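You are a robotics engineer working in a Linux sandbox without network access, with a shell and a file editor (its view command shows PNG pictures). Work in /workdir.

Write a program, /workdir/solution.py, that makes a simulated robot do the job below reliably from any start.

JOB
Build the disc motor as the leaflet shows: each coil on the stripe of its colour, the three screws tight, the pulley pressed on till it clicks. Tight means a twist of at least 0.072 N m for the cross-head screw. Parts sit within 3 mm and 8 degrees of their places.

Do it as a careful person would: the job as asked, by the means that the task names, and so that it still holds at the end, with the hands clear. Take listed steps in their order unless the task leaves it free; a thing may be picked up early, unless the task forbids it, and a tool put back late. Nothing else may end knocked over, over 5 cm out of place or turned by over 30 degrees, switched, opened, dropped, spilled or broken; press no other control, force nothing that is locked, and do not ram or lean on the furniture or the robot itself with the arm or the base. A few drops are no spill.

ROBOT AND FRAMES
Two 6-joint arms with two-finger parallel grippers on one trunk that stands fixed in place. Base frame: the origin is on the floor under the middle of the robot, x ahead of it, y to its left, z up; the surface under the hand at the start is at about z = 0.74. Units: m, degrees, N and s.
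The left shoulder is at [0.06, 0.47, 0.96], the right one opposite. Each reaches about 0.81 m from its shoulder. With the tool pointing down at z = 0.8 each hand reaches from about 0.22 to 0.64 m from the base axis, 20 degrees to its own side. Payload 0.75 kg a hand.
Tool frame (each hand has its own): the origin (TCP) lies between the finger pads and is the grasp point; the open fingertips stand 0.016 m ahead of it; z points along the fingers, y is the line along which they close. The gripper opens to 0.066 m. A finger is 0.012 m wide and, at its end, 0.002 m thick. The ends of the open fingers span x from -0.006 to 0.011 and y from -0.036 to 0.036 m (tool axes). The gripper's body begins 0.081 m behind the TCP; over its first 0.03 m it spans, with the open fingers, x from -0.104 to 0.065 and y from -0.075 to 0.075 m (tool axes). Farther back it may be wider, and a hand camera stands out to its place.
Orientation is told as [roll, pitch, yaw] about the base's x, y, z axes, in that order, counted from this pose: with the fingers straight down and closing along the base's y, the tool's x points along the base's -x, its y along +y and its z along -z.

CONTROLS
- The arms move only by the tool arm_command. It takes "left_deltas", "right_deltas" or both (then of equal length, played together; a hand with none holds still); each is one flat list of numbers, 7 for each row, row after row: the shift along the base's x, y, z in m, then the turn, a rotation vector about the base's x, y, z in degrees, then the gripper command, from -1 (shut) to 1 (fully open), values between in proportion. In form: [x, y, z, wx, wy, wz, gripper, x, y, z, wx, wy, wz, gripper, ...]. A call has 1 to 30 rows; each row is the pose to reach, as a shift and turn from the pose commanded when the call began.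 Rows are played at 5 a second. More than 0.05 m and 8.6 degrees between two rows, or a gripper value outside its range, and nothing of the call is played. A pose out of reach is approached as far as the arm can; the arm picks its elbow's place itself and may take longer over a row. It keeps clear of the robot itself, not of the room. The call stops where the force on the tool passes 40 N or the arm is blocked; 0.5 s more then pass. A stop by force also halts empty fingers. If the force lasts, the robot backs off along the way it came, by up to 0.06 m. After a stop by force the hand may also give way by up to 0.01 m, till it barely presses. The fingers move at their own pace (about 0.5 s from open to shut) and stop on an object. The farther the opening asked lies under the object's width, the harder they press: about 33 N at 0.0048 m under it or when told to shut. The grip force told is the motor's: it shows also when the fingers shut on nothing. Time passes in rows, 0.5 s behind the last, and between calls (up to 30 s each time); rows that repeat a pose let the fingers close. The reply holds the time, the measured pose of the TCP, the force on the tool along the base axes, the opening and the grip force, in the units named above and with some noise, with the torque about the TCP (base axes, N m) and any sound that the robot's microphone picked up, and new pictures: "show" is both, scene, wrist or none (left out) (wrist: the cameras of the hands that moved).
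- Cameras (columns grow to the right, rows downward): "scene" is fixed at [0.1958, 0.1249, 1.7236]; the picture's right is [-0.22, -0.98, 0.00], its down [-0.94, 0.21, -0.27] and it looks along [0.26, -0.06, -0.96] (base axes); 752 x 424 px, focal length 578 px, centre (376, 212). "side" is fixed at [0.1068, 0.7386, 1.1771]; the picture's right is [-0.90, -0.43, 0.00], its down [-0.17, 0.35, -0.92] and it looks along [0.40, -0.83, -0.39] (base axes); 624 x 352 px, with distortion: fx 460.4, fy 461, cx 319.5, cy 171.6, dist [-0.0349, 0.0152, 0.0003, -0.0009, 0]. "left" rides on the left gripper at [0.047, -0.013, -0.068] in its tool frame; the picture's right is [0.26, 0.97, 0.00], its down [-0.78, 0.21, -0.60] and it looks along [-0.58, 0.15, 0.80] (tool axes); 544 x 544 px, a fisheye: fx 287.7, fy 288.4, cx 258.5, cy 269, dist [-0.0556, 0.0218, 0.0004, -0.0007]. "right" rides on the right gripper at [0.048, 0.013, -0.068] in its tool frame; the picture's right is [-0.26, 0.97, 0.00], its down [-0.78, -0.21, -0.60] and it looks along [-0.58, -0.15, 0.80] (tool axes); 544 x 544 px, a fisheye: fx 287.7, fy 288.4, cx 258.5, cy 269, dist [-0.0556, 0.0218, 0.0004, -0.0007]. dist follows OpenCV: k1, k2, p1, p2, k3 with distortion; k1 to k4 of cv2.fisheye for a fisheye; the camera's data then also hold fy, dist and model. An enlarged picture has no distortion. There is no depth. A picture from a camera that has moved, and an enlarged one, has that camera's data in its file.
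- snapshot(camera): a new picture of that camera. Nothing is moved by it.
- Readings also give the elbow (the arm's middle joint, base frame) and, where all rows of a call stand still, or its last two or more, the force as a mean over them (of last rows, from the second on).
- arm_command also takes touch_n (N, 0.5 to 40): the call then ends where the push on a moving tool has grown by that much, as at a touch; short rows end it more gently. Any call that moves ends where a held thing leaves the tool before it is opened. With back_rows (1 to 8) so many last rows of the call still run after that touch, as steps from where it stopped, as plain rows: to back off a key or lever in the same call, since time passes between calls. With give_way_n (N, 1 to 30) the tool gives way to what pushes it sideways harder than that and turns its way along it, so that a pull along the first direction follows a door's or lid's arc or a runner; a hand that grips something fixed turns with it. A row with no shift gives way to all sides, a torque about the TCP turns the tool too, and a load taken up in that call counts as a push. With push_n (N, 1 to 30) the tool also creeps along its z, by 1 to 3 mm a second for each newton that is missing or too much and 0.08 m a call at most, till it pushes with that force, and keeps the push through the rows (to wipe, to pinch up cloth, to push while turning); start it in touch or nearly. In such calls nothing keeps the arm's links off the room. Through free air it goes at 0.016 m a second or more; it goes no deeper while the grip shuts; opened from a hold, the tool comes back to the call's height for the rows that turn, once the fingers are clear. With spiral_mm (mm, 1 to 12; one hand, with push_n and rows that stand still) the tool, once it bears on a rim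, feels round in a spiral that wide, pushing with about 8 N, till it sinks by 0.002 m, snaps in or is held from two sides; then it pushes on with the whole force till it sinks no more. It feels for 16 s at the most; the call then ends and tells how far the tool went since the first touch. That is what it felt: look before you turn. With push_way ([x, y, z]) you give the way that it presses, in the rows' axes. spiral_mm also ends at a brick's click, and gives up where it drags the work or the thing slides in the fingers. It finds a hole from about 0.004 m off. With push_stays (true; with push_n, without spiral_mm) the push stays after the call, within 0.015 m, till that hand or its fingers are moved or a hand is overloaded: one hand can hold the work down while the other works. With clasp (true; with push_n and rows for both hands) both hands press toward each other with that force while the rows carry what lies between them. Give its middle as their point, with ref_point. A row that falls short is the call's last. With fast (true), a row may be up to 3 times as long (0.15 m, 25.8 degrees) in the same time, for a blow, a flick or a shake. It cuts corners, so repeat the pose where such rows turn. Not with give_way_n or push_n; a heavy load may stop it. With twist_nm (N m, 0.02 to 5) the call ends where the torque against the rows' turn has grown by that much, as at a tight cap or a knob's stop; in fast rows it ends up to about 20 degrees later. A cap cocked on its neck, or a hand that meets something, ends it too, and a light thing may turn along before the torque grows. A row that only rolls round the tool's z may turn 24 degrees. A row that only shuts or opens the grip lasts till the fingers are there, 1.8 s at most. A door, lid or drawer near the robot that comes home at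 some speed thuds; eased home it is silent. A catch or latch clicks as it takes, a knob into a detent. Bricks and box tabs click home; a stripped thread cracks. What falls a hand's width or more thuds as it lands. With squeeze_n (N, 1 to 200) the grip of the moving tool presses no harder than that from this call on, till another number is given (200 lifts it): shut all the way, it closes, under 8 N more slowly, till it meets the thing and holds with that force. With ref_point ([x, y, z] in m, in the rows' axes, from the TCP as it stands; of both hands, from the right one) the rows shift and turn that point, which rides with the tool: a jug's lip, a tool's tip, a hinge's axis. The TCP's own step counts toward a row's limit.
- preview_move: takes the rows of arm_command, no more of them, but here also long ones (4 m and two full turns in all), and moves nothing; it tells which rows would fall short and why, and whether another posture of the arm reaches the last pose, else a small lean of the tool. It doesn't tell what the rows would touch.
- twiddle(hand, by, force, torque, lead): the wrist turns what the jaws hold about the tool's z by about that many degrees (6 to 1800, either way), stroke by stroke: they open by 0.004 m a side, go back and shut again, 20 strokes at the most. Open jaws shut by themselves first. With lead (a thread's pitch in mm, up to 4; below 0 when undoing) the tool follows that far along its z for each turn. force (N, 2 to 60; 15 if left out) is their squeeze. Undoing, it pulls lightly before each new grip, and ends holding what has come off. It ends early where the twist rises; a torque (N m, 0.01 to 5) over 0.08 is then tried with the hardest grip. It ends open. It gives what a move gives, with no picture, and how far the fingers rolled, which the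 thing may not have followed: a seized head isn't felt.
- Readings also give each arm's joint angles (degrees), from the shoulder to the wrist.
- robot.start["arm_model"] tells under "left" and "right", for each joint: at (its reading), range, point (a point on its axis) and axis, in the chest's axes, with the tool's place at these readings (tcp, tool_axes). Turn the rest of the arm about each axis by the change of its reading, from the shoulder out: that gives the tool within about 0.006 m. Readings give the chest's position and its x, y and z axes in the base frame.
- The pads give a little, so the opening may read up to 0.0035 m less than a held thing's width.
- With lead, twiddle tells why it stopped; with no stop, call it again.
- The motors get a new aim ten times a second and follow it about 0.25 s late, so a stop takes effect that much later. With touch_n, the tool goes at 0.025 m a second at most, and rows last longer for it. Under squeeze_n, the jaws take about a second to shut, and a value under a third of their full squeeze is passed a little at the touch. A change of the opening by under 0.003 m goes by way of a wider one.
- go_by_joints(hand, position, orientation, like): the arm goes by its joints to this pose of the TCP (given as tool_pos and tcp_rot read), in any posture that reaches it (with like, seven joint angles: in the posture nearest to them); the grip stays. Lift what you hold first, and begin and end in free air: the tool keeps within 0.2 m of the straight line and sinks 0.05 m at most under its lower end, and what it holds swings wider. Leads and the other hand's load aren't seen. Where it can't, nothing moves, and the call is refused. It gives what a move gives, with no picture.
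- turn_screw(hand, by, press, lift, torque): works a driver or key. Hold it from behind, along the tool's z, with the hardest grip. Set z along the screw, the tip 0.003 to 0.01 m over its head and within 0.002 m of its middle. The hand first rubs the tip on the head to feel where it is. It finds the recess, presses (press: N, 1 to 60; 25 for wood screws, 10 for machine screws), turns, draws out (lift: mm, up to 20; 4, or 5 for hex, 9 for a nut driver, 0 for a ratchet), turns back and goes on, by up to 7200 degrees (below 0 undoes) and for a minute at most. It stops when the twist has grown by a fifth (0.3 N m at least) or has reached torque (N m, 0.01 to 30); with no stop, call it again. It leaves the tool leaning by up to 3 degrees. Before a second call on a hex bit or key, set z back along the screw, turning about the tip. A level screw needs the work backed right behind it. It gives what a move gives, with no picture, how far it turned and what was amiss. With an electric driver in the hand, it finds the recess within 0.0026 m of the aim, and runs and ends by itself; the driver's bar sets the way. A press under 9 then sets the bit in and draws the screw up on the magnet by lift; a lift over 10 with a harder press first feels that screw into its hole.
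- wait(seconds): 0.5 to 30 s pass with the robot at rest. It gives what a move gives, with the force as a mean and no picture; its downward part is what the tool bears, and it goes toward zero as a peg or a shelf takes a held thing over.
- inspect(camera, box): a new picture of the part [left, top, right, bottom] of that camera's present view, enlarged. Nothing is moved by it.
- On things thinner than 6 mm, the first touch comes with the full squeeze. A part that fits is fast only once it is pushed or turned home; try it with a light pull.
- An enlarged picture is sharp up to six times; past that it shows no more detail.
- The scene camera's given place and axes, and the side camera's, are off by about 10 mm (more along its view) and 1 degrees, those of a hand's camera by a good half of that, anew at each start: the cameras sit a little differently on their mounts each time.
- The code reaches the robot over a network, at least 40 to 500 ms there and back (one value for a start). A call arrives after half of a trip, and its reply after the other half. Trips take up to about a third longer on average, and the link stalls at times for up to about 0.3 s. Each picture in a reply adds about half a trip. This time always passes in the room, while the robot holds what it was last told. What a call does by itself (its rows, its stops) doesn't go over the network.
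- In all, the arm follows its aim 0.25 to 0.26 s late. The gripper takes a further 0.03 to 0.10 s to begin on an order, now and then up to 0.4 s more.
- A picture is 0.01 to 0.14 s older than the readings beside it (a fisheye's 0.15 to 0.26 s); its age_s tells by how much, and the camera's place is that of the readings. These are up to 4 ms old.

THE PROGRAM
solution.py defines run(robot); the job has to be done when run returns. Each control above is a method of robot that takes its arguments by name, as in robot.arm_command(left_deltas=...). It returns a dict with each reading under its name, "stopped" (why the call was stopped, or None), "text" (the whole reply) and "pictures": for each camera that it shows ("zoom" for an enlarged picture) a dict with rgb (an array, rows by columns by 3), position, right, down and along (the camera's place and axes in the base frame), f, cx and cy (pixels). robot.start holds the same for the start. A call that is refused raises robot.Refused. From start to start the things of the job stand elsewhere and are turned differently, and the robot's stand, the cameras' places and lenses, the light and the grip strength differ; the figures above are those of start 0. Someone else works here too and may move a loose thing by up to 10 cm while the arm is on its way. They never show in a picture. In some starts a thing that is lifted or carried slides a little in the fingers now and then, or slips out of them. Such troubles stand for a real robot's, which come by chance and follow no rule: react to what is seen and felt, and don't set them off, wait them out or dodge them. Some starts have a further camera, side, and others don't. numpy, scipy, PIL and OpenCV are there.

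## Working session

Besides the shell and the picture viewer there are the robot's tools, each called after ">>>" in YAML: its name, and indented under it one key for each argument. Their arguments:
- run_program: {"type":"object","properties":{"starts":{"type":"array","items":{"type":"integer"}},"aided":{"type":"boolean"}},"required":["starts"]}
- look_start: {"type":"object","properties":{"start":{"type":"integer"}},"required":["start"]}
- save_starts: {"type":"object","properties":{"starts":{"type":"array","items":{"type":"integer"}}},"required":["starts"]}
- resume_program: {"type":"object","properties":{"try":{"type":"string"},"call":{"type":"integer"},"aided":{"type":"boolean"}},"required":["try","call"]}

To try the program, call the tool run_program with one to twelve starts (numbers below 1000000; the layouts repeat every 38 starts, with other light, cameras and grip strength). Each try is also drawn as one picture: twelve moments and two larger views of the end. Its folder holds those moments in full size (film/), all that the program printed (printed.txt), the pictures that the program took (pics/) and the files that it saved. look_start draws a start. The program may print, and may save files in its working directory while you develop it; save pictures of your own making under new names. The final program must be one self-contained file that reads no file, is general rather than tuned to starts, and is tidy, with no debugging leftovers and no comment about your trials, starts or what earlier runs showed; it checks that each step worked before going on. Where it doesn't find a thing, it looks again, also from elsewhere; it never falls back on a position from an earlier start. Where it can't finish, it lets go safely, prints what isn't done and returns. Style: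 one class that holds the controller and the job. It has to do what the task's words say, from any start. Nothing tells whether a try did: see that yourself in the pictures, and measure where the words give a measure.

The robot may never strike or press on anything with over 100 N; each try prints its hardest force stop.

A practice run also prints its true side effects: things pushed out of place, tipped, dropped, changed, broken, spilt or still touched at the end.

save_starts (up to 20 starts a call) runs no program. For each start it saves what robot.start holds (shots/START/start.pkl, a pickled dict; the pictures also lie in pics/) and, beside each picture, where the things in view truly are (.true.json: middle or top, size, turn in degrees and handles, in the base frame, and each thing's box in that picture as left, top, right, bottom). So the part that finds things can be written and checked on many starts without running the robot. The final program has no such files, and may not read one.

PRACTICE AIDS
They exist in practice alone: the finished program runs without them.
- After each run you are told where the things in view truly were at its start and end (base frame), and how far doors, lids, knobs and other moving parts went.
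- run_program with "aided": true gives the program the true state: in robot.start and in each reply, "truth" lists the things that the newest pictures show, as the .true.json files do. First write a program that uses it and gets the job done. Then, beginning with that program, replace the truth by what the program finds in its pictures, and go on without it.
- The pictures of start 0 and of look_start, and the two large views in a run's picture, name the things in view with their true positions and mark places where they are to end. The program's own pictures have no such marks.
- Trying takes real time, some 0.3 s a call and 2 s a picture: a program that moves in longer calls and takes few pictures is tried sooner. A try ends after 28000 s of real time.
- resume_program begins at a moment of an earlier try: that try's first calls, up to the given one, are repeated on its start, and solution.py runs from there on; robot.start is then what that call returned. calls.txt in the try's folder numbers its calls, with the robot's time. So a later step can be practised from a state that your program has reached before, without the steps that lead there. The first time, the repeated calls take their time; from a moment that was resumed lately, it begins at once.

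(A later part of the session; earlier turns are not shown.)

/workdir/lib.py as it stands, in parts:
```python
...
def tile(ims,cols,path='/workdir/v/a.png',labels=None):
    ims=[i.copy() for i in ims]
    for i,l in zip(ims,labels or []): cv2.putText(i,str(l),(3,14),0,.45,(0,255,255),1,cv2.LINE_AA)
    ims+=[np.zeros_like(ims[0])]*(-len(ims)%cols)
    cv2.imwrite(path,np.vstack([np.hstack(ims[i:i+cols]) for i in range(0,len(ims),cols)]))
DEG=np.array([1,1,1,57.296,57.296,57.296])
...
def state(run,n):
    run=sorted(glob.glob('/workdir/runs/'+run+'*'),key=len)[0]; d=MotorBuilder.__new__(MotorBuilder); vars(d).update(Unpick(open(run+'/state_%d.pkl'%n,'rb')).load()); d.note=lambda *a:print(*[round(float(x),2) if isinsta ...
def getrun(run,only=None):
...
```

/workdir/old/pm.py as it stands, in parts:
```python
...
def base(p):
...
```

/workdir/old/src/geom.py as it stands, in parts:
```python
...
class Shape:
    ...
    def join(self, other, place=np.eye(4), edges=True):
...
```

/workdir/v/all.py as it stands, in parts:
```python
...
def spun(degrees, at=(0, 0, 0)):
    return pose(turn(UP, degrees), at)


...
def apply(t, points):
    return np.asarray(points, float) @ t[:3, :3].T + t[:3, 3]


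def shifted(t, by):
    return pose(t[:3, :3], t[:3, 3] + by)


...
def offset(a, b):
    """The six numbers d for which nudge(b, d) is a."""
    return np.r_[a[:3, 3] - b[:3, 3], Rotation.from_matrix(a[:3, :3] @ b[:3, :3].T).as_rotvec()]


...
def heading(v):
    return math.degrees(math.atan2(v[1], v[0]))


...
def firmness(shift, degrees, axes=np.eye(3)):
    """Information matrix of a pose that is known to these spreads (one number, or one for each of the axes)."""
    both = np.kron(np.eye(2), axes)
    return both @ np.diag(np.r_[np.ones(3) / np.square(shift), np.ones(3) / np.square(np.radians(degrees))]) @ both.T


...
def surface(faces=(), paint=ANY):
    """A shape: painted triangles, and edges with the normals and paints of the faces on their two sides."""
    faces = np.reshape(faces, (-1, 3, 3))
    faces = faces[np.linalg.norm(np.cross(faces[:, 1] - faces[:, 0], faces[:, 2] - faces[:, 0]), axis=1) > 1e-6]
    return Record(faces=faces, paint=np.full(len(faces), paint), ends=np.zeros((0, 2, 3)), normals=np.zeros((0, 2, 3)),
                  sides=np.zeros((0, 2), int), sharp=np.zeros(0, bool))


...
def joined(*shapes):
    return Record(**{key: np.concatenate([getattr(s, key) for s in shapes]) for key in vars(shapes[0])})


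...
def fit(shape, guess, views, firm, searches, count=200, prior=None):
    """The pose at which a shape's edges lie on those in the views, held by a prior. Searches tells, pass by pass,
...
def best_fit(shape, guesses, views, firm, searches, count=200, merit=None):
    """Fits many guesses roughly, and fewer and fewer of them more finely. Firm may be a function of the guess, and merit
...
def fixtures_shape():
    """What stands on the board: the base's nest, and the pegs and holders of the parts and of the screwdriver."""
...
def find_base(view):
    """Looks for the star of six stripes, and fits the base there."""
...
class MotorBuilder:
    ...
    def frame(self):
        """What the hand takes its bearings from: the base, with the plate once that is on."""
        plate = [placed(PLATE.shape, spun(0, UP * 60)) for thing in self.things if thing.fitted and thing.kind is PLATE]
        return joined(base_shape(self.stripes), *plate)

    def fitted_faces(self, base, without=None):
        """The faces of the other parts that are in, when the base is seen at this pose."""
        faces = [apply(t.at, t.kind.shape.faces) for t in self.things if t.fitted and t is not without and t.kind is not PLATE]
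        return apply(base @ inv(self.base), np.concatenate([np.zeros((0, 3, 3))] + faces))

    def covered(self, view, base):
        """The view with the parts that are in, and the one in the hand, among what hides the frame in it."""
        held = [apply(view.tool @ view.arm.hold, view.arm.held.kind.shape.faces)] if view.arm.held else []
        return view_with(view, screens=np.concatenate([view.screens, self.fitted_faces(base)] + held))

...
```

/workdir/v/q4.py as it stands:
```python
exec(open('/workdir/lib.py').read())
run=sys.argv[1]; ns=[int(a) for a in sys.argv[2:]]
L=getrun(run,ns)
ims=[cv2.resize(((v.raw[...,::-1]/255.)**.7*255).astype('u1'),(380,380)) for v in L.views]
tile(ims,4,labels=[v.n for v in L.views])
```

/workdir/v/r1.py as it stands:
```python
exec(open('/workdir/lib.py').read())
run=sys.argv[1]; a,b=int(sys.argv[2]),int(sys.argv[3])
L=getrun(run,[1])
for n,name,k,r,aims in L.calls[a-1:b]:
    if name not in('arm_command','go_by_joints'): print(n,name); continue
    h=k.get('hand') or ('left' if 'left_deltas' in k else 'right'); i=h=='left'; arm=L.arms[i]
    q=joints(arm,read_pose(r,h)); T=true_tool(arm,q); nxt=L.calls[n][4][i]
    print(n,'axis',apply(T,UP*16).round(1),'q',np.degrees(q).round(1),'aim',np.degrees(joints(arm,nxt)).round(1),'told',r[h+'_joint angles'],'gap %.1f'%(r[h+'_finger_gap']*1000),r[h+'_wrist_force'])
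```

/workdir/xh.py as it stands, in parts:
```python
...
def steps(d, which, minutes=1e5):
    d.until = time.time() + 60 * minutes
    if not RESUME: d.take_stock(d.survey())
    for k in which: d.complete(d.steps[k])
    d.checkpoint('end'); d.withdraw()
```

View /workdir/v/a.png

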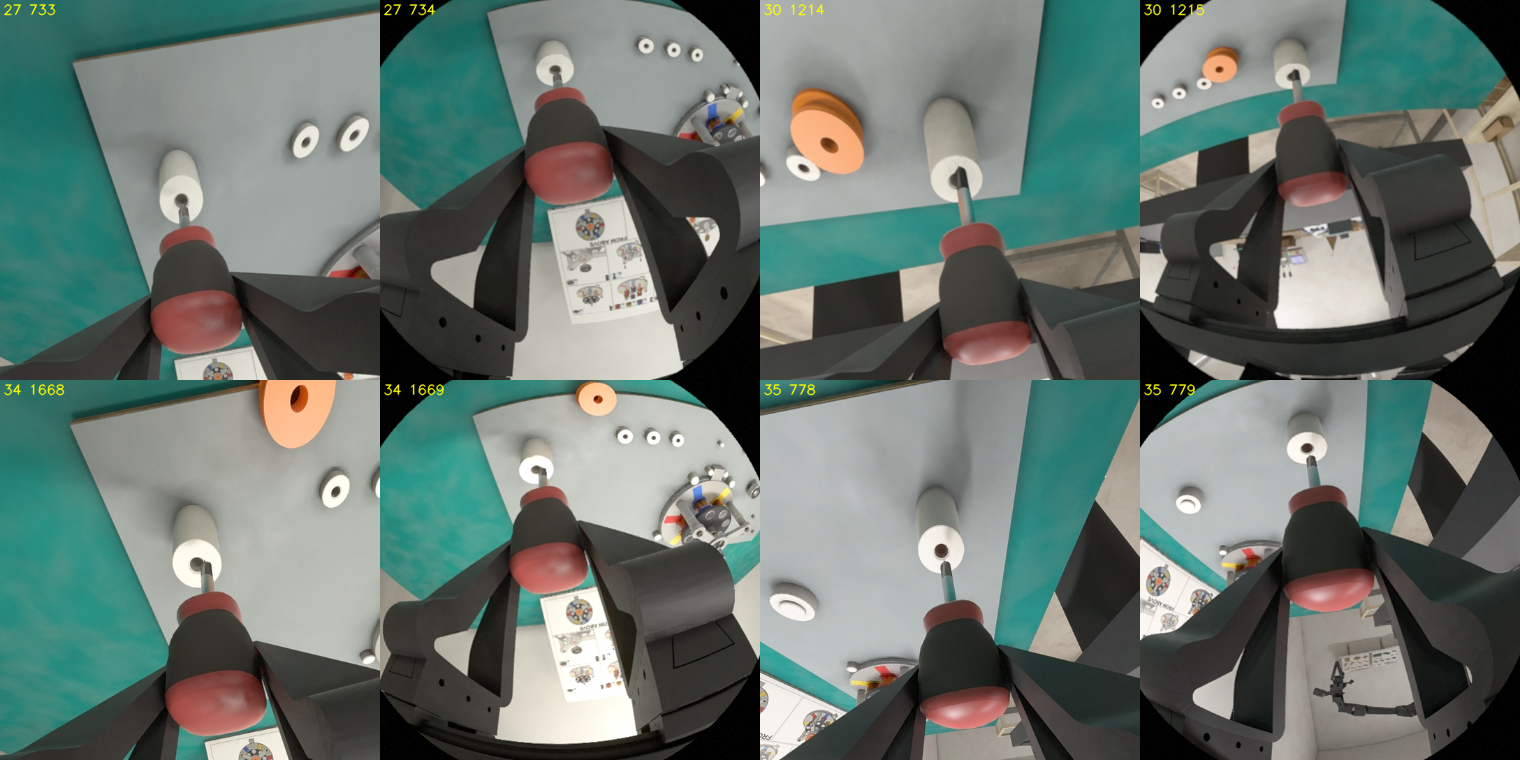

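```bash
cd /workdir && awk '$1>=470 && $1<=630' runs/034_start31/notes.txt | grep -v "settle\|at head" | awk '/ lug /{printf "%s lug %s [%s %s %s %s] ",$1,$4,$6,$7,$8,$9;next} / head /{printf "head %s ",$4;next} / screw [0-9]/{printf "h %s d %s ",$5,$7;next} {$1="";print}' | cut -c1-190
```

```text
470 lug 0.63 [[-0.93 0.2 -0. ]] head 0.71  t814 CHECKPOINT
 t814 fan left 44 40 90 11.04
 t825 work 0.53 0.53 286 [-0.52 1.58 -0.46 0.33 0.24 -0.45]
 t825 work 0.52 0.52 286 [-0.59 1.53 -0.46 0.32 0.23 -0.4 ]
474 lug 0.78 [[ 0.25 0.14 -0.06]] head 0.77 h 4.64 d 17.15  t832 stroke 90 7.6 33.4 -0.04 [ 0.37 -0.93 1.63]
478 lug 0.58 [[ 0.2 0.4 -0.01]] head 0.78 h 4.5 d 6.56  t842 stroke 90 8.0 32.8 -0.0 [-0.04 -1.6 1.52]
481 lug 0.49 [[ 0.45 0.67 -0.09]] head 0.74 h 4.49 d -1.01  t851 stroke 90 7.8 32.5 0.02 [-0.87 -2.8 2.12]
484 lug 0.54 [[ 0.14 0.7 -0.05]] head 0.78 h 4.21 d -2.22  t860 stroke 90 8.0 33.0 -0.01 [-0.93 -2.97 1.74]
487 lug 0.48 [[-1.05 0.25 0.69] ] head 0.7 h 3.75 d 0.62  t871 stroke 90 8.1 33.6 0.08 [ 0.01 -2.51 2.66]
491 lug 0.45 [[-0.51 0.88 0.06] ] head 0.74 h 3.65 d -0.26  t882 stroke 90 7.9 32.7 0.07 [ 0.62 -1.74 2.85]
495 lug 0.4 [[ 0.55 -1.51 -0.26]] head 0.49 h 3.31 d -18.84  t892 stroke 90 7.7 33.2 0.02 [ 0.51 -1.54 1.42]
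498 lug 0.31 [[ 1.8 -0.84 -0.21]] head 0.67 h 3.45 d 16.74  t902 stroke 90 7.7 32.9 0.04 [ 0.16 -1.76 1.99]
502 lug 0.5 [[ 0.45 -0.12 -0.04]] head 0.79 h 2.99 d 2.3  t911 stroke 90 7.8 32.8 0.06 [ 0.06 -1.75 1.69]
505 lug 0.51 [[ 0.54 -0.62 -0.07]] head 0.71 h 2.76 d -0.39  t920 stroke 90 7.7 32.9 -0.04 [-0.62 -1.85 1.97]
508 lug 0.39 [[ 2.56 0.84 -1.18]] head 0.73 h 2.31 d 0.42  t930 stroke 90 7.8 33.0 0.02 [-0.53 -2.13 2.76]
511 lug 0.44 [[ 0.04 1.41 -0.14]] head 0.71 h 2.38 d -1.1  t942 stroke 90 7.7 32.8 -0.0 [-0.38 -2.59 2.19]
516 lug 0.43 [[0.61 0.7 0.01] ] head 0.76 h 2.6 d 0.4  t952 stroke 90 7.8 32.9 -0.01 [-0.72 -1.93 2.36]
520 lug 0.59 [[-0.48 0.07 0.13] ] head 0.72 h 2.01 d 0.56  t964 stroke 90 7.9 32.6 0.07 [-0.12 -2.74 2.44]
525 lug 0.61 [[-1.85 1.51 0.2 ]] head 0.71 h 1.68 d -0.41  t977 stroke 90 7.7 33.0 0.04 [ 1.54 -0.62 2.39]
531 lug 0.46 [[-2.07 -0.39 1.4 ]] head 0.62 h 1.03 d 2.72  t987 stroke 90 7.4 33.5 -0.03 [3.86 2.24 1.36]
535 lug 0.39 [[1.88 0.06 1.11] ] head 0.59 h 2.59 d 9.68  t996 stroke 90 7.4 32.8 -0.07 [3.96 2.23 2.07]
538 lug 0.44 [[ 1.44 -0.52 0.6] head 0.63 h 1.77 d 0.66  t1006 stroke 90 0.0 23.8 0.06 [-1.04 -2.12 2.28]
541 lug 0.14 [[-4. -0.53 0.79] ] head 0.19  t1012 SETBACK RuntimeError("the screw at 0 degrees can't be made out")
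 t1012 CHECKPOINT
 t1012 fan left 38 40 90 10.84
 t1015 work 0.27 0.27 409 [ 5.64 -0.05 -2.44 0.27 -2.3 -0.82]
 t1015 work 0.36 0.39 416 [ 5.94 -2.7 -0.3 0.61 -2.81 0.07]
545 lug 0.63 [[ 5.15 -2.06 -2.85]] head 0.76 h 1.23 d 10.62  t1026 stroke 90 8.0 32.6 -0.02 [1.1 0.7 1.86]
552 lug 0.43 [[4.12 1.52 0.19] ] head 0.25  t1032 SETBACK RuntimeError("the screw at 0 degrees can't be made out")
 t1032 CHECKPOINT
 t1032 fan left 44 40 90 11.03
 t1035 work 0.54 0.54 295 [ 2.08 -1.99 0.09 -0.16 0.33 -0. ]
 t1035 work 0.55 0.55 297 [ 1.82 -2.07 0.37 -0.13 0.56 0.11]
556 lug 0.74 [[ 0.41 0.64 -0.37]] head 0.79 h 1.35 d 10.38  t1046 stroke 90 7.9 33.5 0.03 [ 0.96 -0.98 2.32]
563 lug 0.53 [[ 0.82 -1.22 -0.33]] head 0.75 h 1.14 d 5.29  t1059 stroke 90 7.6 32.9 0.04 [ 0.11 -1.07 2.42]
569 lug 0.51 [[-0.07 -0.25 -0.68] ] head 0.74 h 0.98 d 1.4  t1072 stroke 90 7.9 33.0 -0.06 [ 0.24 -1.58 2.89]
575 lug 0.57 [[ 0.15 0.1 -0.68]] head 0.76 h 0.76 d -0.06  t1083 stroke 60 7.8 33.1 -0.02 [ 0.56 -0.98 2.62]
581 lug 0.55 [[-0.25 -0.07 -0.48] ] head 0.75 h 0.56 d 26.23  t1094 stroke 60 7.8 33.1 -0.03 [ 0.99 -0.83 2.31]
587 lug 0.53 [[-0.32 0.77 -0.55] ] head 0.69 h 0.38 d 23.89  t1105 stroke 60 7.7 33.4 -0.05 [ 0.5 -0.2 2.64]
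593 lug 0.48 [[-0.32 0.56 -0.55] ] head 0.67 h 0.36 d 37.06  t1116 stroke 60 7.5 32.5 -0.1 [ 0.86 -0.85 2.44]
599 lug 0.51 [[-1.52 0.18 0.12] ] head 0.73 h 0.0 d 27.95  t1126 stroke 60 6.9 32.6 0.07 [1.46 0.87 1.74]
604 lug 0.43 [[ 2.57 -1.3 -0.32]] head 0.73 h 0.01 d -43.28  t1135 STOP/SOUND arm_command stopped in row 5 (left hand): the held thing left the tool; the commanded pose is now the measured o
 t1136 stroke 60 0.0 25.7 -0.13 [-4.11 -3.82 5.14]
611 lug 0.3 [[ 2.95 -1.49 -0.25]] head 0.65 h 0.43 d 0.52  t1148 stroke 60 0.1 25.7 0.05 [-2.36 -3.14 2.69]
617 lug 0.34 [[ 5. -1.98 -0.78]] head 0.47 h 0.62 d 19.73  t1157 STOP/SOUND arm_command stopped in row 5 (left hand): the held thing left the tool; the commanded pose is now the measured one
 t1158 stroke 60 0.0 25.3 -0.08 [-4.34 -4.29 7.32]
624 lug 0.41 [[ 3.83 -2.38 -0.43]] head 0.33  t1165 SETBACK RuntimeError("the screw at 0 degrees can't be made out")
 t1165 CHECKPOINT
 t1165 fan left 44 40 90 10.94
 t1167 work 0.32 0.33 309 [ 1.2 -1.2 0.11 -0.11 -1.76 -1.93]
 t1167 work 0.5 0.5 283 [ 4.11 -1.88 0.13 0.66 0.68 -0.36]
628 lug 0.71 [[ 1.1 -0.75 -0.13]] head 0.64 h 0.2 d 36.73 
```

```bash
cd /workdir && python3 v/q4.py 034_start31 474 487 495 508 531 538 541 545 552 599 604 624
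```

```text
(no output)
```

View /workdir/v/a.png

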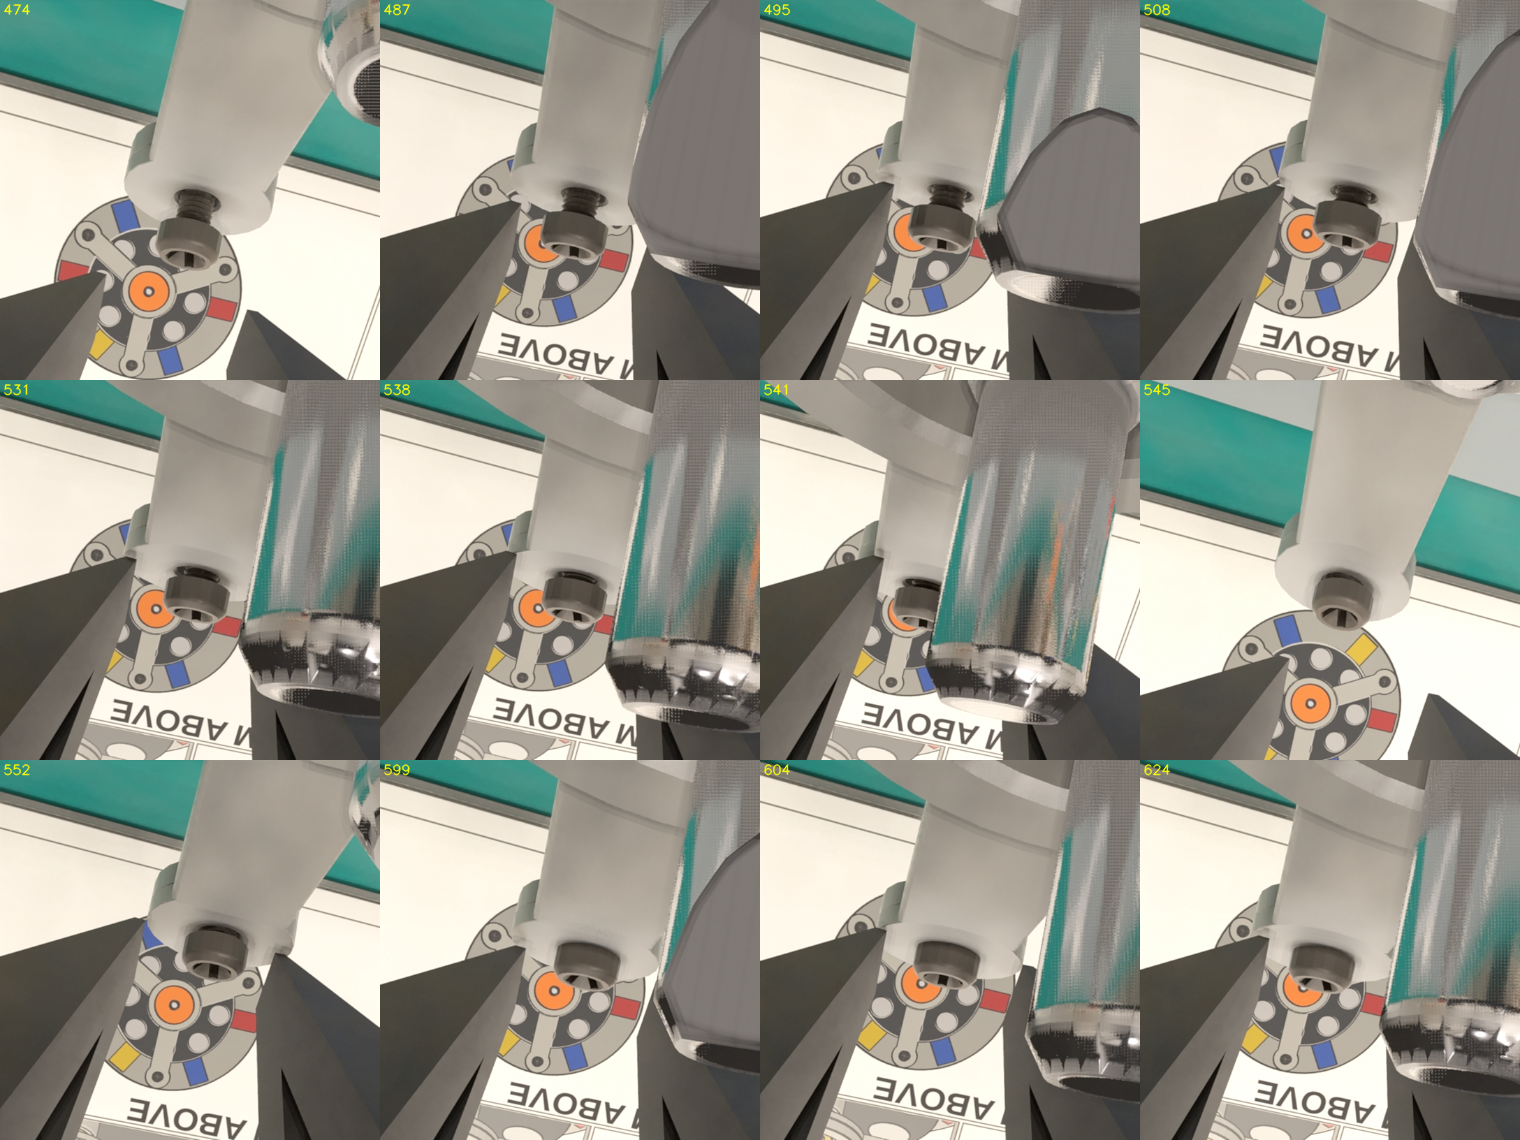

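```bash
cd /workdir && cp -r src old/src_ctx11 && cat ed.py && cat > v/r4.py <<'EOF'
# multi-start base tracking on the pictures taken after the board was shoved
exec(open('/workdir/lib.py').read())
import re
def wide(d,view,grid,yaws,searches,count,shift,deg):
    shape=joined(d.frame(),fixtures_shape(),surface(d.fitted_faces(np.eye(4))))
    guesses=[shifted(d.base,(x,y,0))@spun(w) for x,y,w in product(grid,grid,yaws)]
    rough=best_fit(shape,guesses,[view],firmness((shift,shift,1.5),(0.4,0.4,deg)),searches,count)
    return rough,fit(d.frame(),rough.at,[d.covered(view,rough.at)],firmness(1,0.3),(2,1.1),700)
for s in eval(sys.argv[1]):
    run='034_start%d'%s; notes=open('/workdir/runs/%s/notes.txt'%run).read().split('\n'); best={}
    for l in notes:
        w=l.split()
        if len(w)>4 and w[2]=='work': best[int(w[0])]=max(best.get(int(w[0]),0),float(w[4]))
    bad=[n for n in best if 0<best[n]<0.45][:3]
    if not bad: continue
    L=getrun(run,bad); cps=sorted(int(re.findall(r'state_(\d+)',f)[0]) for f in glob.glob(L.dir+'/state_*'))
    for v in L.views:
        d=state(run,max(c for c in cps if c<v.n)); v.arm=[a for a in d.arms if a.hand==v.hand][0]
        for args in (((0,),(0,),(14,8,4,2.5),900,8,3),((-14,0,14),(-5,0,5),(9,6,4,2.5),600,8,3),((-14,0,14),(0,),(10,7,4,2.5),600,8,4)):
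            t=time.time(); r,f=wide(d,v,*args)
            print(s,v.n,'was %.2f'%best[v.n],'now %.2f %.2f'%(r.score,f.score),f.count,offset(f.at,d.base)*DEG,'%.1fs'%(time.time()-t),flush=True)
EOF
(python3 v/r4.py "(26,28,29,30,31)" > v/o1.txt &  python3 v/r4.py "(32,33,34,35,36,37)" > v/o2.txt; wait); cat v/o1.txt v/o2.txt
```

```text
def sub(path,old,new):
    path='/workdir/'+path; s=open(path).read(); assert old in s,(path,old); open(path,'w').write(s.replace(old,new))
def between(path,a,b,new):
    path='/workdir/'+path; s=open(path).read(); i=s.index(a); j=s.index(b,i) if b else len(s); open(path,'w').write(s[:i]+new+s[j:])
26 586 was 0.15 now 0.13 0.15 367 [-3.84  0.61  0.18  0.6   0.5  -5.02] 0.3s
26 586 was 0.15 now 0.63 0.68 436 [13.29 11.33  2.07  0.19 -0.01 -1.65] 0.9s
26 586 was 0.15 now 0.63 0.68 438 [13.28 11.33  2.05  0.19 -0.01 -1.64] 0.4s
28 613 was 0.16 now 0.19 0.16 359 [-2.99  0.57 -0.64  1.05  0.49 -5.07] 0.2s
28 613 was 0.16 now 0.67 0.72 407 [11.66 11.52  1.32 -0.21 -0.08 -1.22] 0.9s
28 613 was 0.16 now 0.67 0.72 407 [11.65 11.52  1.32 -0.21 -0.07 -1.22] 0.4s
29 780 was 0.32 now 0.22 0.13 407 [ 1.66  2.36  0.67 -0.29 -0.24 -2.78] 0.2s
29 780 was 0.32 now 0.69 0.69 425 [11.79  4.7  -0.06  0.28  0.08 -0.41] 0.9s
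29 780 was 0.32 now 0.70 0.69 425 [11.79  4.7  -0.07  0.29  0.07 -0.41] 0.4s
30 1332 was 0.02 now 0.28 0.00 0 [-6.9   0.05 -5.36  1.06 -0.64 -2.18] 0.1s
30 1332 was 0.02 now 0.65 0.00 0 [-1.64 -2.98  2.56  0.88  0.75 -3.58] 0.7s
30 1332 was 0.02 now 0.65 0.00 0 [-1.61 -3.01  2.55  0.89  0.76 -3.6 ] 0.3s
31 544 was 0.39 now 0.44 0.52 376 [ 6.54 -2.79  1.39  0.25  0.18 -0.5 ] 0.2s
31 544 was 0.39 now 0.54 0.55 353 [ 6.87 -2.93  1.34  0.43  0.52 -0.09] 0.9s
31 544 was 0.39 now 0.55 0.55 350 [ 6.86 -2.93  1.36  0.42  0.52 -0.08] 0.4s
31 662 was 0.24 now 0.26 0.31 314 [ 3.34 -4.49  1.23 -0.78 -1.16 -3.04] 0.2s
31 662 was 0.24 now 0.26 0.25 301 [ 4.32 -1.61 -2.18 -0.22  0.23 -2.38] 0.9s
31 662 was 0.24 now 0.26 0.25 306 [ 4.59 -1.56 -2.34 -0.28  0.19 -2.53] 0.4s
32 607 was 0.17 now 0.17 0.15 376 [-1.3   2.83 -1.4   0.28 -0.22 -2.  ] 0.3s
32 607 was 0.17 now 0.64 0.69 385 [12.66  9.54  0.65 -0.04  0.31 -1.43] 0.9s
32 607 was 0.17 now 0.64 0.69 384 [12.65  9.54  0.64 -0.04  0.31 -1.43] 0.4s
36 632 was 0.15 now 0.16 0.16 689 [ 0.96  0.83 -0.06  0.1   0.14  2.71] 0.2s
36 632 was 0.15 now 0.16 0.16 680 [13.66 15.17 -0.34 -0.46 -0.09 -4.73] 1.0s
36 632 was 0.15 now 0.15 0.15 623 [-0.05 15.43  0.7   0.02 -0.08 -2.37] 0.4s
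37 601 was 0.27 now 0.14 0.20 480 [ 0.56 -0.09 -0.64 -0.28 -0.06 -1.87] 0.2s
37 601 was 0.27 now 0.16 0.18 529 [-1.23 14.61 -0.35  0.21 -0.01  0.24] 1.0s
37 601 was 0.27 now 0.16 0.18 469 [-15.24  17.67   1.5   -0.11  -0.24  -0.51] 0.4s
```

```bash
cd /workdir && sed -i 's/for args in .*:$/for args in (((-28,-14,0,14,28),(0,),(10,7,5,4,2.5),600,8,4),((-28,-14,0,14,28),(-9,0,9),(10,7,5,4,2.5),500,8,4),((-42,-28,-14,0,14,28,42),(-18,-9,0,9,18),(10,7,6,5,4,2.5),400,8,4)):/' v/r4.py && (python3 v/r4.py "(31,26)" > v/o1.txt &  python3 v/r4.py "(36,37)" > v/o2.txt; wait); cat v/o1.txt v/o2.txt; awk '$1>=596 && $1<=640' runs/034_start36/notes.txt | grep -v "settle\|at head" | cut -c1-150 | tail -22
```

```text
31 544 was 0.39 now 0.54 0.55 352 [ 6.87 -2.93  1.35  0.43  0.53 -0.05] 0.9s
31 544 was 0.39 now 0.55 0.55 352 [ 6.89 -2.93  1.33  0.43  0.54 -0.07] 2.2s
31 544 was 0.39 now 0.55 0.56 351 [ 6.91 -2.93  1.28  0.44  0.49 -0.05] 6.1s
31 662 was 0.24 now 0.25 0.25 308 [ 4.9  -1.6  -2.54 -0.12  0.2  -2.28] 0.9s
31 662 was 0.24 now 0.30 0.30 306 [ 2.63 -4.56  1.7  -0.82 -1.03 -3.02] 2.2s
31 662 was 0.24 now 0.29 0.31 310 [ 3.08 -4.63  1.52 -0.89 -1.24 -2.78] 6.0s
26 586 was 0.15 now 0.63 0.69 436 [13.29 11.33  2.06  0.19 -0.01 -1.65] 0.9s
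26 586 was 0.15 now 0.64 0.69 434 [13.3  11.33  2.04  0.2  -0.03 -1.65] 2.2s
26 586 was 0.15 now 0.65 0.69 438 [13.28 11.33  2.05  0.2  -0.01 -1.65] 6.0s
36 632 was 0.15 now 0.16 0.18 690 [33.18 14.65 -0.23  0.43  0.39  2.17] 1.0s
36 632 was 0.15 now 0.16 0.18 690 [33.06 14.49 -0.45  0.28  0.17  1.63] 2.3s
36 632 was 0.15 now 0.18 0.17 666 [14.63 14.94 -0.36 -0.56 -0.11 -9.24] 6.3s
37 601 was 0.27 now 0.17 0.16 456 [  1.42 -31.65  -3.94  -0.23  -0.41   0.83] 0.9s
37 601 was 0.27 now 0.18 0.18 351 [-30.76 -15.14   0.02  -0.08   0.2  -10.72] 2.3s
37 601 was 0.27 now 0.20 0.19 305 [-39.96 -26.26  -0.72   0.05  -0.3   16.85] 6.3s
616 t1028  lug 0.56 218 [ 0.9   0.56 -0.06]
616 t1028  head 0.79 136 [0.24 0.39 0.5 ] [2.35 1.04 0.13]
616 t1028 screw 2 0.24 -33.11 -0.5 0
621 t1036  stroke 140 7.6 19.5 -0.06 [-0.29  2.03  2.38]
623 t1040  lug 0.6 235 [-0.21  0.22  0.13]
623 t1040  head 0.74 136 [0.19 0.33 0.57] [1.25 0.69 0.33]
623 t1040 screw 3 0.19 -35.1 -1.99 1
627 t1046  stroke 40 7.5 20.0 -0.06 [-1.77  0.81  2.34]
629 t1049  lug 0.58 241 [ 0.11 -0.1   0.14]
629 t1049  head 0.7 136 [0.37 0.43 0.69] [1.57 0.38 0.33]
629 t1049 screw 4 0.37 -36.12 -1.02 2
630 t1051 CHECKPOINT 
630 t1051 fan right 0 150 300 1.07
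632 t1055  work 0.13 0.14 680 [ 0.34  0.62 -0.7   0.46  0.52  0.87]
632 t1055  work 0.15 0.15 680 [0.09 0.31 1.74 0.22 1.52 1.54]
633 t1055  lug 0.08 395 [-2.28 -1.98 -0.27]
633 t1055  head 0.12 105 [ 7.65  0.11 34.96] [0.09 0.31 1.74]
634 t1058 SETBACK RuntimeError("the screw at 240 degrees can't be made out") 
634 t1058 CHECKPOINT 
638 t1070 found screw [66. 54.  0.] [-0.43 -0.58  0.7 ]
638 t1070 CHECKPOINT 
638 t1070 PLAN screw left 6.09 [66. 54.  0.] tilt 45 w 9.2 [-45. -19.  37.   4.  66.  75.] [-64. -22.  40.  23.  52.  52.] the screw at 240 degrees
```

```bash
cd /workdir && cat > v/r3.py <<'EOF'
exec(open('/workdir/lib.py').read())
ims=[];labs=[]
for s,ns in eval(sys.argv[1]):
    L=getrun('034_start%d'%s,list(ns))
    for v in L.views: ims.append(cv2.resize(((v.raw[...,::-1]/255.)**.7*255).astype('u1'),(380,380))); labs.append('%d %d'%(s,v.n))
tile(ims,4,labels=labs)
EOF
python3 v/r3.py "((36,(629,632,633)),(37,(589,592,593,601,602)))"; awk '$1>=586 && $1<=604' runs/034_start37/notes.txt | grep -v "settle\|at head" | cut -c1-150; awk '$1>=560 && $1<=616' runs/034_start36/notes.txt | grep -v "settle\|at head" | cut -c1-150
```

```text
589 t1232  lug 0.21 287 [2.61 2.59 0.15]
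589 t1232  head 0.15 137 [-0.24  0.21  1.03] [-1.97  0.32  0.48]
590 t1234 SETBACK RuntimeError("the screw at 120 degrees can't be made out") 
590 t1234 CHECKPOINT 
590 t1234 fan right 4 150 300 3.21
592 t1238  work 0.19 0.19 460 [ 0.04  0.38 -3.05  0.79 -0.21 -0.53]
592 t1238  work 0.53 0.55 442 [ 4.    6.64 17.86 -0.68  0.48 -0.72]
593 t1238  lug 0.4 239 [ 1.09 -1.88 -0.37]
593 t1238  head 0.35 128 [-2.06  0.71  0.74] [ 4.    6.64 17.86]
593 t1238 screw 0 -2.06 -35.04 -35.04 0
596 t1245  stroke 140 0.0 25.8 0.01 [-0.33 -1.57 -0.43]
598 t1248  lug 0.37 235 [ 2.41 -1.14  0.19]
598 t1248  head 0.2 137 [-1.86  0.32  1.07] [ 4.    6.64 17.86]
599 t1250 SETBACK RuntimeError("the screw at 120 degrees can't be made out") 
599 t1250 CHECKPOINT 
599 t1250 fan right 4 150 300 2.88
601 t1254  work 0.15 0.2 479 [ 0.26 -0.12 -1.28 -0.54  0.01 -0.07]
601 t1254  work 0.22 0.27 499 [ 0.92 -2.12 10.73 -5.18  1.85 -1.54]
602 t1254  lug 0.39 310 [-0.37  2.71  0.05]
602 t1254  head 0.09 135 [7.49 0.32 1.24] [ 0.92 -2.12 10.73]
603 t1256 SETBACK RuntimeError("the screw at 120 degrees can't be made out") 
603 t1256 CHECKPOINT 
560 t939  lug 0.62 234 [-0.55 -0.21  0.17]
560 t939  head 0.64 136 [0.93 0.24 0.97] [-0.23 -1.4   0.29]
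560 t939 screw 6 0.93 13.55 -28.55 0
566 t948  stroke 300 8.0 20.0 0.05 [-0.94  0.32  1.76]
570 t954  lug 0.63 238 [-0.42  0.12  0.31]
570 t954  head 0.73 136 [0.52 0.47 0.37] [-0.1  -1.07  0.42]
570 t954 screw 7 0.52 -19.8 -33.35 0
574 t961  stroke 140 7.5 20.5 -0.08 [0.11 1.46 1.75]
576 t964  lug 0.6 233 [0.61 0.21 0.33]
576 t964  head 0.74 136 [0.17 0.37 0.48] [ 0.93 -0.98  0.44]
576 t964 screw 8 0.17 -34.58 -14.77 0
580 t970 STOP/SOUND arm_command stopped in row 10 (right hand): the held thing left the tool; the commanded pose is now the measured one []
581 t971  stroke 140 0.1 15.6 -0.0 [ 4.34 -3.98  2.  ]
583 t974  lug 0.48 191 [-0.96  0.09 -0.18]
583 t974  head 0.83 100 [0.51 0.55 0.53] [-0.64 -1.1  -0.06]
583 t974 screw 9 0.51 -34.81 -0.23 0
588 t982  stroke 140 0.0 15.6 -0.07 [ 4.94 -2.05  2.49]
590 t985  lug 0.65 214 [-1.1  -0.67  0.09]
590 t985  head 0.79 136 [0.11 0.34 0.53] [-0.78 -1.86  0.2 ]
590 t985 screw 10 0.11 -32.97 1.84 0
594 t992 STOP/SOUND arm_command stopped in row 11 (right hand): the held thing left the tool; the commanded pose is now the measured one []
595 t993  stroke 140 0.0 15.5 -0.05 [-0.5  -4.33  1.55]
597 t996  lug 0.59 174 [ 0.05  1.18 -0.97]
597 t996  head 0.0 0 [0. 0. 0.] [ 0.37 -0.   -0.86]
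598 t998 SETBACK RuntimeError("the screw at 120 degrees can't be made out") 
598 t998 CHECKPOINT 
598 t998 fan right 4 150 300 1.84
600 t1002  work 0.66 0.76 351 [1.45 0.47 0.19 0.14 0.07 0.55]
601 t1002  lug 0.59 240 [-0.4   0.07 -0.31]
601 t1002  head 0.79 137 [0.58 0.52 0.67] [ 1.05  0.54 -0.12]
601 t1002 screw 0 0.58 -31.9 -31.9 0
606 t1012 STOP/SOUND arm_command stopped in row 11 (right hand): the held thing left the tool; the commanded pose is now the measured one []
607 t1012  stroke 140 0.0 15.3 -0.06 [-0.66 -5.42  1.88]
609 t1016  lug 0.51 174 [-0.7  -0.12 -0.27]
609 t1016  head 0.86 65 [0.53 0.57 0.96] [ 0.75  0.35 -0.08]
609 t1016 screw 1 0.53 -32.61 -0.71 0
614 t1024  stroke 140 0.0 15.8 -0.03 [ 7.   -1.67  3.8 ]
616 t1028  lug 0.56 218 [ 0.9   0.56 -0.06]
616 t1028  head 0.79 136 [0.24 0.39 0.5 ] [2.35 1.04 0.13]
616 t1028 screw 2 0.24 -33.11 -0.5 0
```

View /workdir/v/a.png

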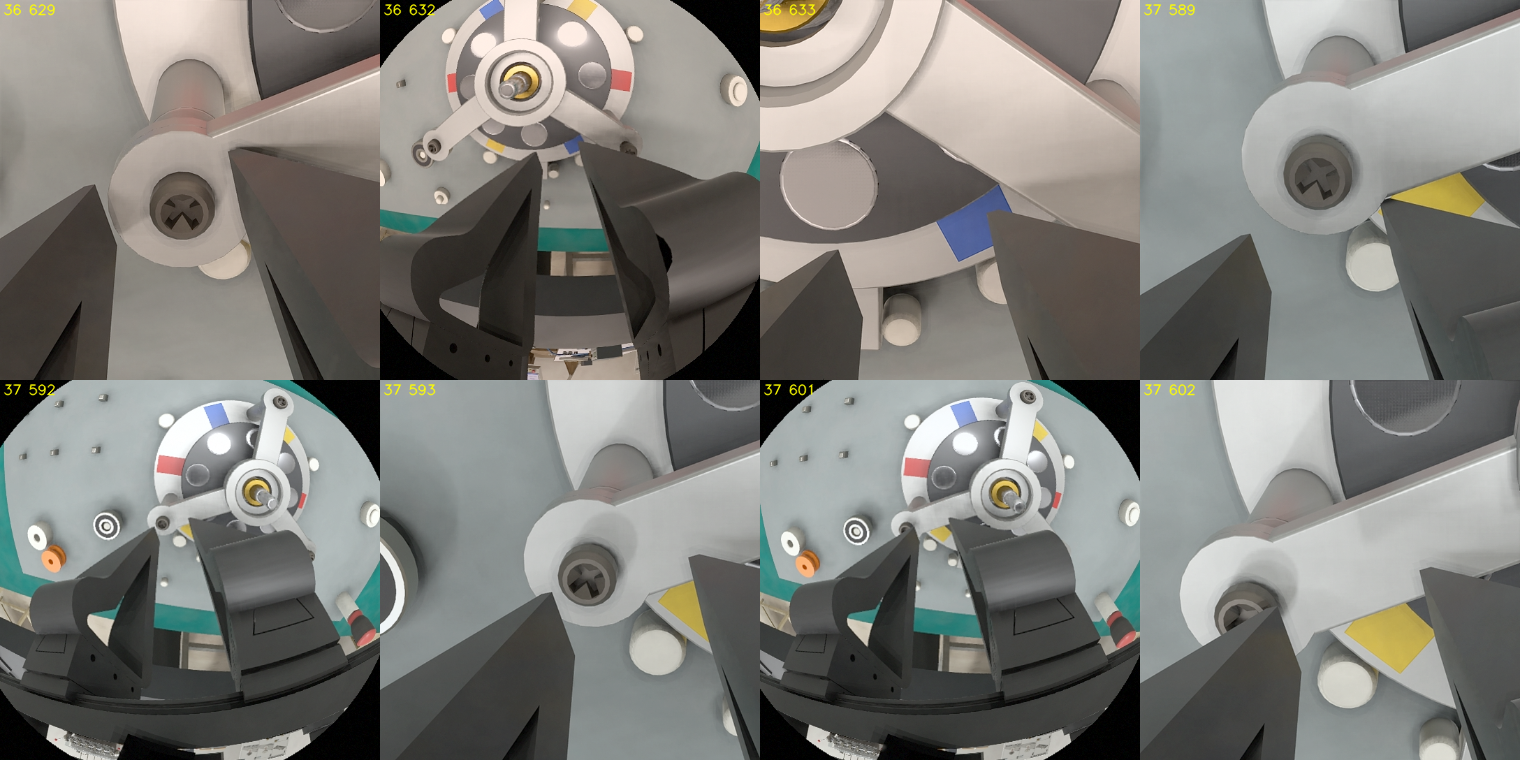

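```bash
cd /workdir && python3 v/r1.py 034_start36 626 634 | cut -c1-200; cat > v/r5.py <<'EOF'
exec(open('/workdir/lib.py').read())
for run,n,cp in (('034_start36',632,630),('034_start37',601,599),('034_start37',592,590),('034_start31',662,625)):
    L=getrun(run,[n]); v=L.views[0]; d=state(run,cp); v.arm=[a for a in d.arms if a.hand==v.hand][0]
    shape=joined(d.frame(),fixtures_shape(),surface(d.fitted_faces(np.eye(4))))
    g=np.arange(-60,61,8); t=time.time()
    guesses=[shifted(d.base,(x,y,0)) for x,y in product(g,g)]
    rough=best_fit(shape,guesses,[v],firmness((6,6,1.5),(0.4,0.4,4)),(7,6,5,4,3,2.5),400)
    f=fit(d.frame(),rough.at,[d.covered(v,rough.at)],firmness(1,0.3),(2,1.1),700)
    print(run,n,rough.score,f.score,offset(f.at,d.base)*DEG,d.base[:3,3],heading(d.base[:3,0]),time.time()-t)
    f=find_base(v); print('  find_base',f.score,offset(f.at,d.base)*DEG)
EOF
python3 v/r5.py; cat runs/034_start36/printed.txt | tail -5; ls runs/034_start36/film
```

```text
626 axis [391.6 -17.5 817.3] q [  54.2  -30.3   46.3   -1.3   70.9 -149.9] aim [  54.2  -31.5   46.    -1.2   70.4 -149.8] told [54.2, 48.5, 0.0, 57.5, -1.3, 70.8, -150.0] gap 18.6 [-5.4, -6.9, -1.2]
627 axis [392.7 -18.4 817.6] q [  54.2  -30.3   46.2   -1.4   71.  -109.8] aim [  54.5  -31.6   45.8   -1.3   70.9 -109.6] told [54.2, 48.5, 0.0, 57.4, -1.4, 71.0, -109.8] gap 7.5 [-7.8, -13.6, -3.9]
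628 axis [391.2 -18.  817.2] q [  54.3  -30.3   46.2   -1.4   71.1 -149.4] aim [  54.4  -31.6   45.7   -1.4   71.  -149.6] told [54.3, 48.5, 0.0, 57.5, -1.4, 71.1, -149.4] gap 18.4 [-3.8, -6.0, -2.4]
629 inspect
630 axis [389.6 -16.5 841.4] q [  54.6  -31.7   44.2   -1.5   74.7 -149.4] aim [  54.5  -33.2   43.9   -1.4   74.6 -149.4] told [54.6, 47.0, 0.0, 55.6, -1.5, 74.5, -149.4] gap 18.4 [-2.5, -4.4, -3.2]
631 axis [393.5 -94.5 832.6] q [  48.9  -41.3   63.7   -0.8   68.3 -149.5] aim [  48.8  -42.6   63.3   -0.8   68.2 -149.5] told [48.9, 37.5, 0.0, 75.0, -0.8, 68.3, -149.6] gap 18.4 [1.0, 2.6, -0.6]
632 snapshot
633 inspect
634 axis [394.1 -93.4 857.3] q [  48.9  -42.8   61.4   -0.7   72.2 -149.6] aim [  49.   -44.4   61.5   -0.8   71.9 -149.5] told [48.9, 35.9, 0.0, 72.8, -0.8, 72.1, -149.6] gap 18.4 [-0.5, -1.6, -3.2]
034_start36 632 0.1700654013282205 0.16785760525276752 [44.59  7.06 -0.42 -0.14  0.14  1.93] [426.54 -73.84 749.  ] 0.1514863703269534 6.592133045196533
  find_base 0.28901620473288714 [   1.7     2.49    2.29   -1.85   -6.63 -118.78]
034_start37 601 0.17541517036369522 0.18614612697799696 [-3.92 21.71 -0.27  0.05 -0.26  0.94] [466.78 -63.   749.  ] -2.6768617482353716 6.529256343841553
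  find_base 0.31360928601993177 [  2.86   0.85   5.65   7.     1.47 119.74]
034_start37 592 0.4154805444356473 0.4552146904315804 [ 3.42  8.17 11.65  1.83  0.45 -1.04] [466.78 -63.   749.  ] -2.76197465841859 6.369768381118774
  find_base 0.36302961656088617 [ 2.39  2.24  1.15  0.63 -0.42 -0.53]
034_start31 662 0.5330657901379844 0.497647470398305 [ 8.23 -4.63  0.01  0.24  0.45 -0.31] [474.65  40.05 749.  ] -3.0096558989023694 6.0236639976501465
  find_base 0.3049760392843647 [216.69 153.47   6.45   1.23   1.57 133.13]
Setback: the left arm doesn't get where it should
Setback: the left arm doesn't get where it should
Setback: the left arm doesn't get where it should
RuntimeError: too many setbacks
real 5743 cpu 814 robot 1695 calls 744
00_0s.png
01_38s.png
02_111s.png
03_177s.png
04_256s.png
05_363s.png
06_560s.png
07_769s.png
08_951s.png
09_1114s.png
10_1432s.png
11_1695s.png
```

```bash
cd /workdir && cat > v/r6.py <<'EOF'
exec(open('/workdir/lib.py').read())
for n in (376,509,598,630):
    d=state('034_start36',n); print(n,d.base.round(3).tolist(),np.linalg.det(d.base[:3,:3]))
for sl in d.steps[5]: print(sl.name,apply(d.base,sl.seat[:3,3]),sl.seat[:3,3],sl.cross)
EOF
python3 v/r6.py; grep -n "CHECK\|fan" runs/034_start36/notes.txt | tail -32 | head -14; sed -n 625,634p runs/034_start36/calls.txt | cut -c1-200
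```

```text
376 [[1.0, -0.021, 0.0, 430.862], [0.021, 1.0, 0.0, -73.177], [0.0, 0.0, 1.0, 749.0], [0.0, 0.0, 0.0, 1.0]] 1.0
509 [[1.0, -0.021, 0.0, 429.42], [0.021, 1.0, 0.0, -73.9], [0.0, 0.0, 1.0, 749.0], [0.0, 0.0, 0.0, 1.0]] 0.9999999784911228
598 [[1.0, -0.021, 0.0, 426.826], [0.021, 0.996, 0.0, -74.481], [0.0, 0.0, 1.0, 749.0], [0.0, 0.0, 0.0, 1.0]] 0.9961970165867332
630 [[1.0, -0.027, 0.0, 426.538], [0.003, 0.396, 0.0, -73.836], [0.0, 0.0, 1.0, 749.0], [0.0, 0.0, 0.0, 1.0]] 0.3961799890273686
the screw at 0 degrees [490.54 -73.67 809.  ] [64.  0. 60.] -16.776037
the screw at 120 degrees [393.04 -51.97 809.  ] [-32.    55.43  60.  ] -36.116318
the screw at 240 degrees [396.04 -95.88 809.  ] [-32.   -55.43  60.  ] None
285:309 t534 CHECKPOINT 
305:330 t566 CHECKPOINT 
325:351 t598 CHECKPOINT 
349:376 t638 CHECKPOINT 
350:376 t638 fan right 4 150 300 3.94
481:509 t855 CHECKPOINT 
482:509 t855 fan right 4 150 300 1.94
564:598 t998 CHECKPOINT 
565:598 t998 fan right 4 150 300 1.84
603:630 t1051 CHECKPOINT 
604:630 t1051 fan right 0 150 300 1.07
610:634 t1058 CHECKPOINT 
612:638 t1070 CHECKPOINT 
617:641 t1084 CHECKPOINT 
625 1042.2 s arm_command
626 1043.4 s arm_command
627 1045.6 s arm_command
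628 1048.8 s arm_command
629 1048.9 s inspect
630 1050.8 s arm_command
631 1055.2 s arm_command
632 1055.3 s snapshot
633 1056.0 s inspect
634 1057.9 s arm_command
```

```bash
cd /workdir && cat > v/r6.py <<'EOF'
exec(open('/workdir/lib.py').read())
import re
for s in range(26,38):
    run='034_start%d'%s; notes=open('/workdir/runs/%s/notes.txt'%run).read().split('\n')
    ns=sorted({int(l.split()[0]) for l in notes if len(l.split())>2 and (l.split()[2] in('fan','SETBACK') or 'PLAN driver' in l)})
    first=min(int(l.split()[0]) for l in notes if len(l.split())>2 and l.split()[2]=='fan')
    out=[]
    for n in [n for n in ns if n>=first][:9]:
        try: d=state(run,n)
        except Exception: continue
        out.append('%d:%.4g(%.0f,%.0f)'%(n,np.linalg.det(d.base[:3,:3]),*d.base[:2,3]))
    print(s,' '.join(out))
EOF
python3 v/r6.py
```

```text
26 408:1(471,-85) 555:1(470,-88) 584:1(469,-88) 588:1(469,-88) 627:1(469,-88)
27 413:1(490,-112) 527:1(490,-113) 611:1(489,-113) 681:1(488,-114)
28 456:1(476,-75) 589:1(476,-77) 611:1(476,-76) 615:1(476,-76) 619:1(476,-76)
29 455:1(526,-166) 586:1(526,-167) 656:1(524,-167) 764:1(519,-164) 778:1(518,-164) 782:1(518,-164) 793:1(518,-164)
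30 425:1(458,-6) 579:1(456,-10) 746:1(469,-11) 788:1(478,-13) 937:1(487,-16) 1062:1(493,-17) 1078:1(494,-19) 1166:1(492,-21) 1169:1(492,-21)
31 470:1(475,38) 542:1(471,41) 553:1(476,39) 625:1(475,40) 660:1(475,41) 664:1(475,41) 702:1(475,41)
32 445:1(488,-47) 576:1(490,-46) 605:1(492,-45) 609:1(492,-45) 644:1(492,-45) 694:1(492,-45)
33 570:1(418,-114) 600:1(418,-116) 613:1(418,-116) 635:1(418,-116) 691:1(418,-113) 708:1(418,-113) 786:1(417,-113) 867:1(416,-113)
34 551:1(497,-81) 698:1(501,-83) 910:1(492,-79) 1115:1(486,-77) 1151:1(485,-77) 1354:1(481,-66) 1383:1(482,-66) 1585:1(482,-61) 1608:1(482,-61)
35 412:1(472,-69) 534:1(473,-71) 619:1(471,-69) 651:1(471,-69) 720:1(469,-70)
36 376:1(431,-73) 509:1(429,-74) 598:0.9962(427,-74) 630:0.3962(427,-74) 634:0.3962(427,-74) 654:0.3962(427,-74) 666:0.3962(427,-74) 672:0.3962(427,-74) 678:0.3962(427,-74)
37 445:1(472,-61) 555:0.9975(467,-64) 590:0.8142(467,-63) 599:0.5397(467,-63) 603:0.5397(467,-63) 607:0.5397(467,-63)
```

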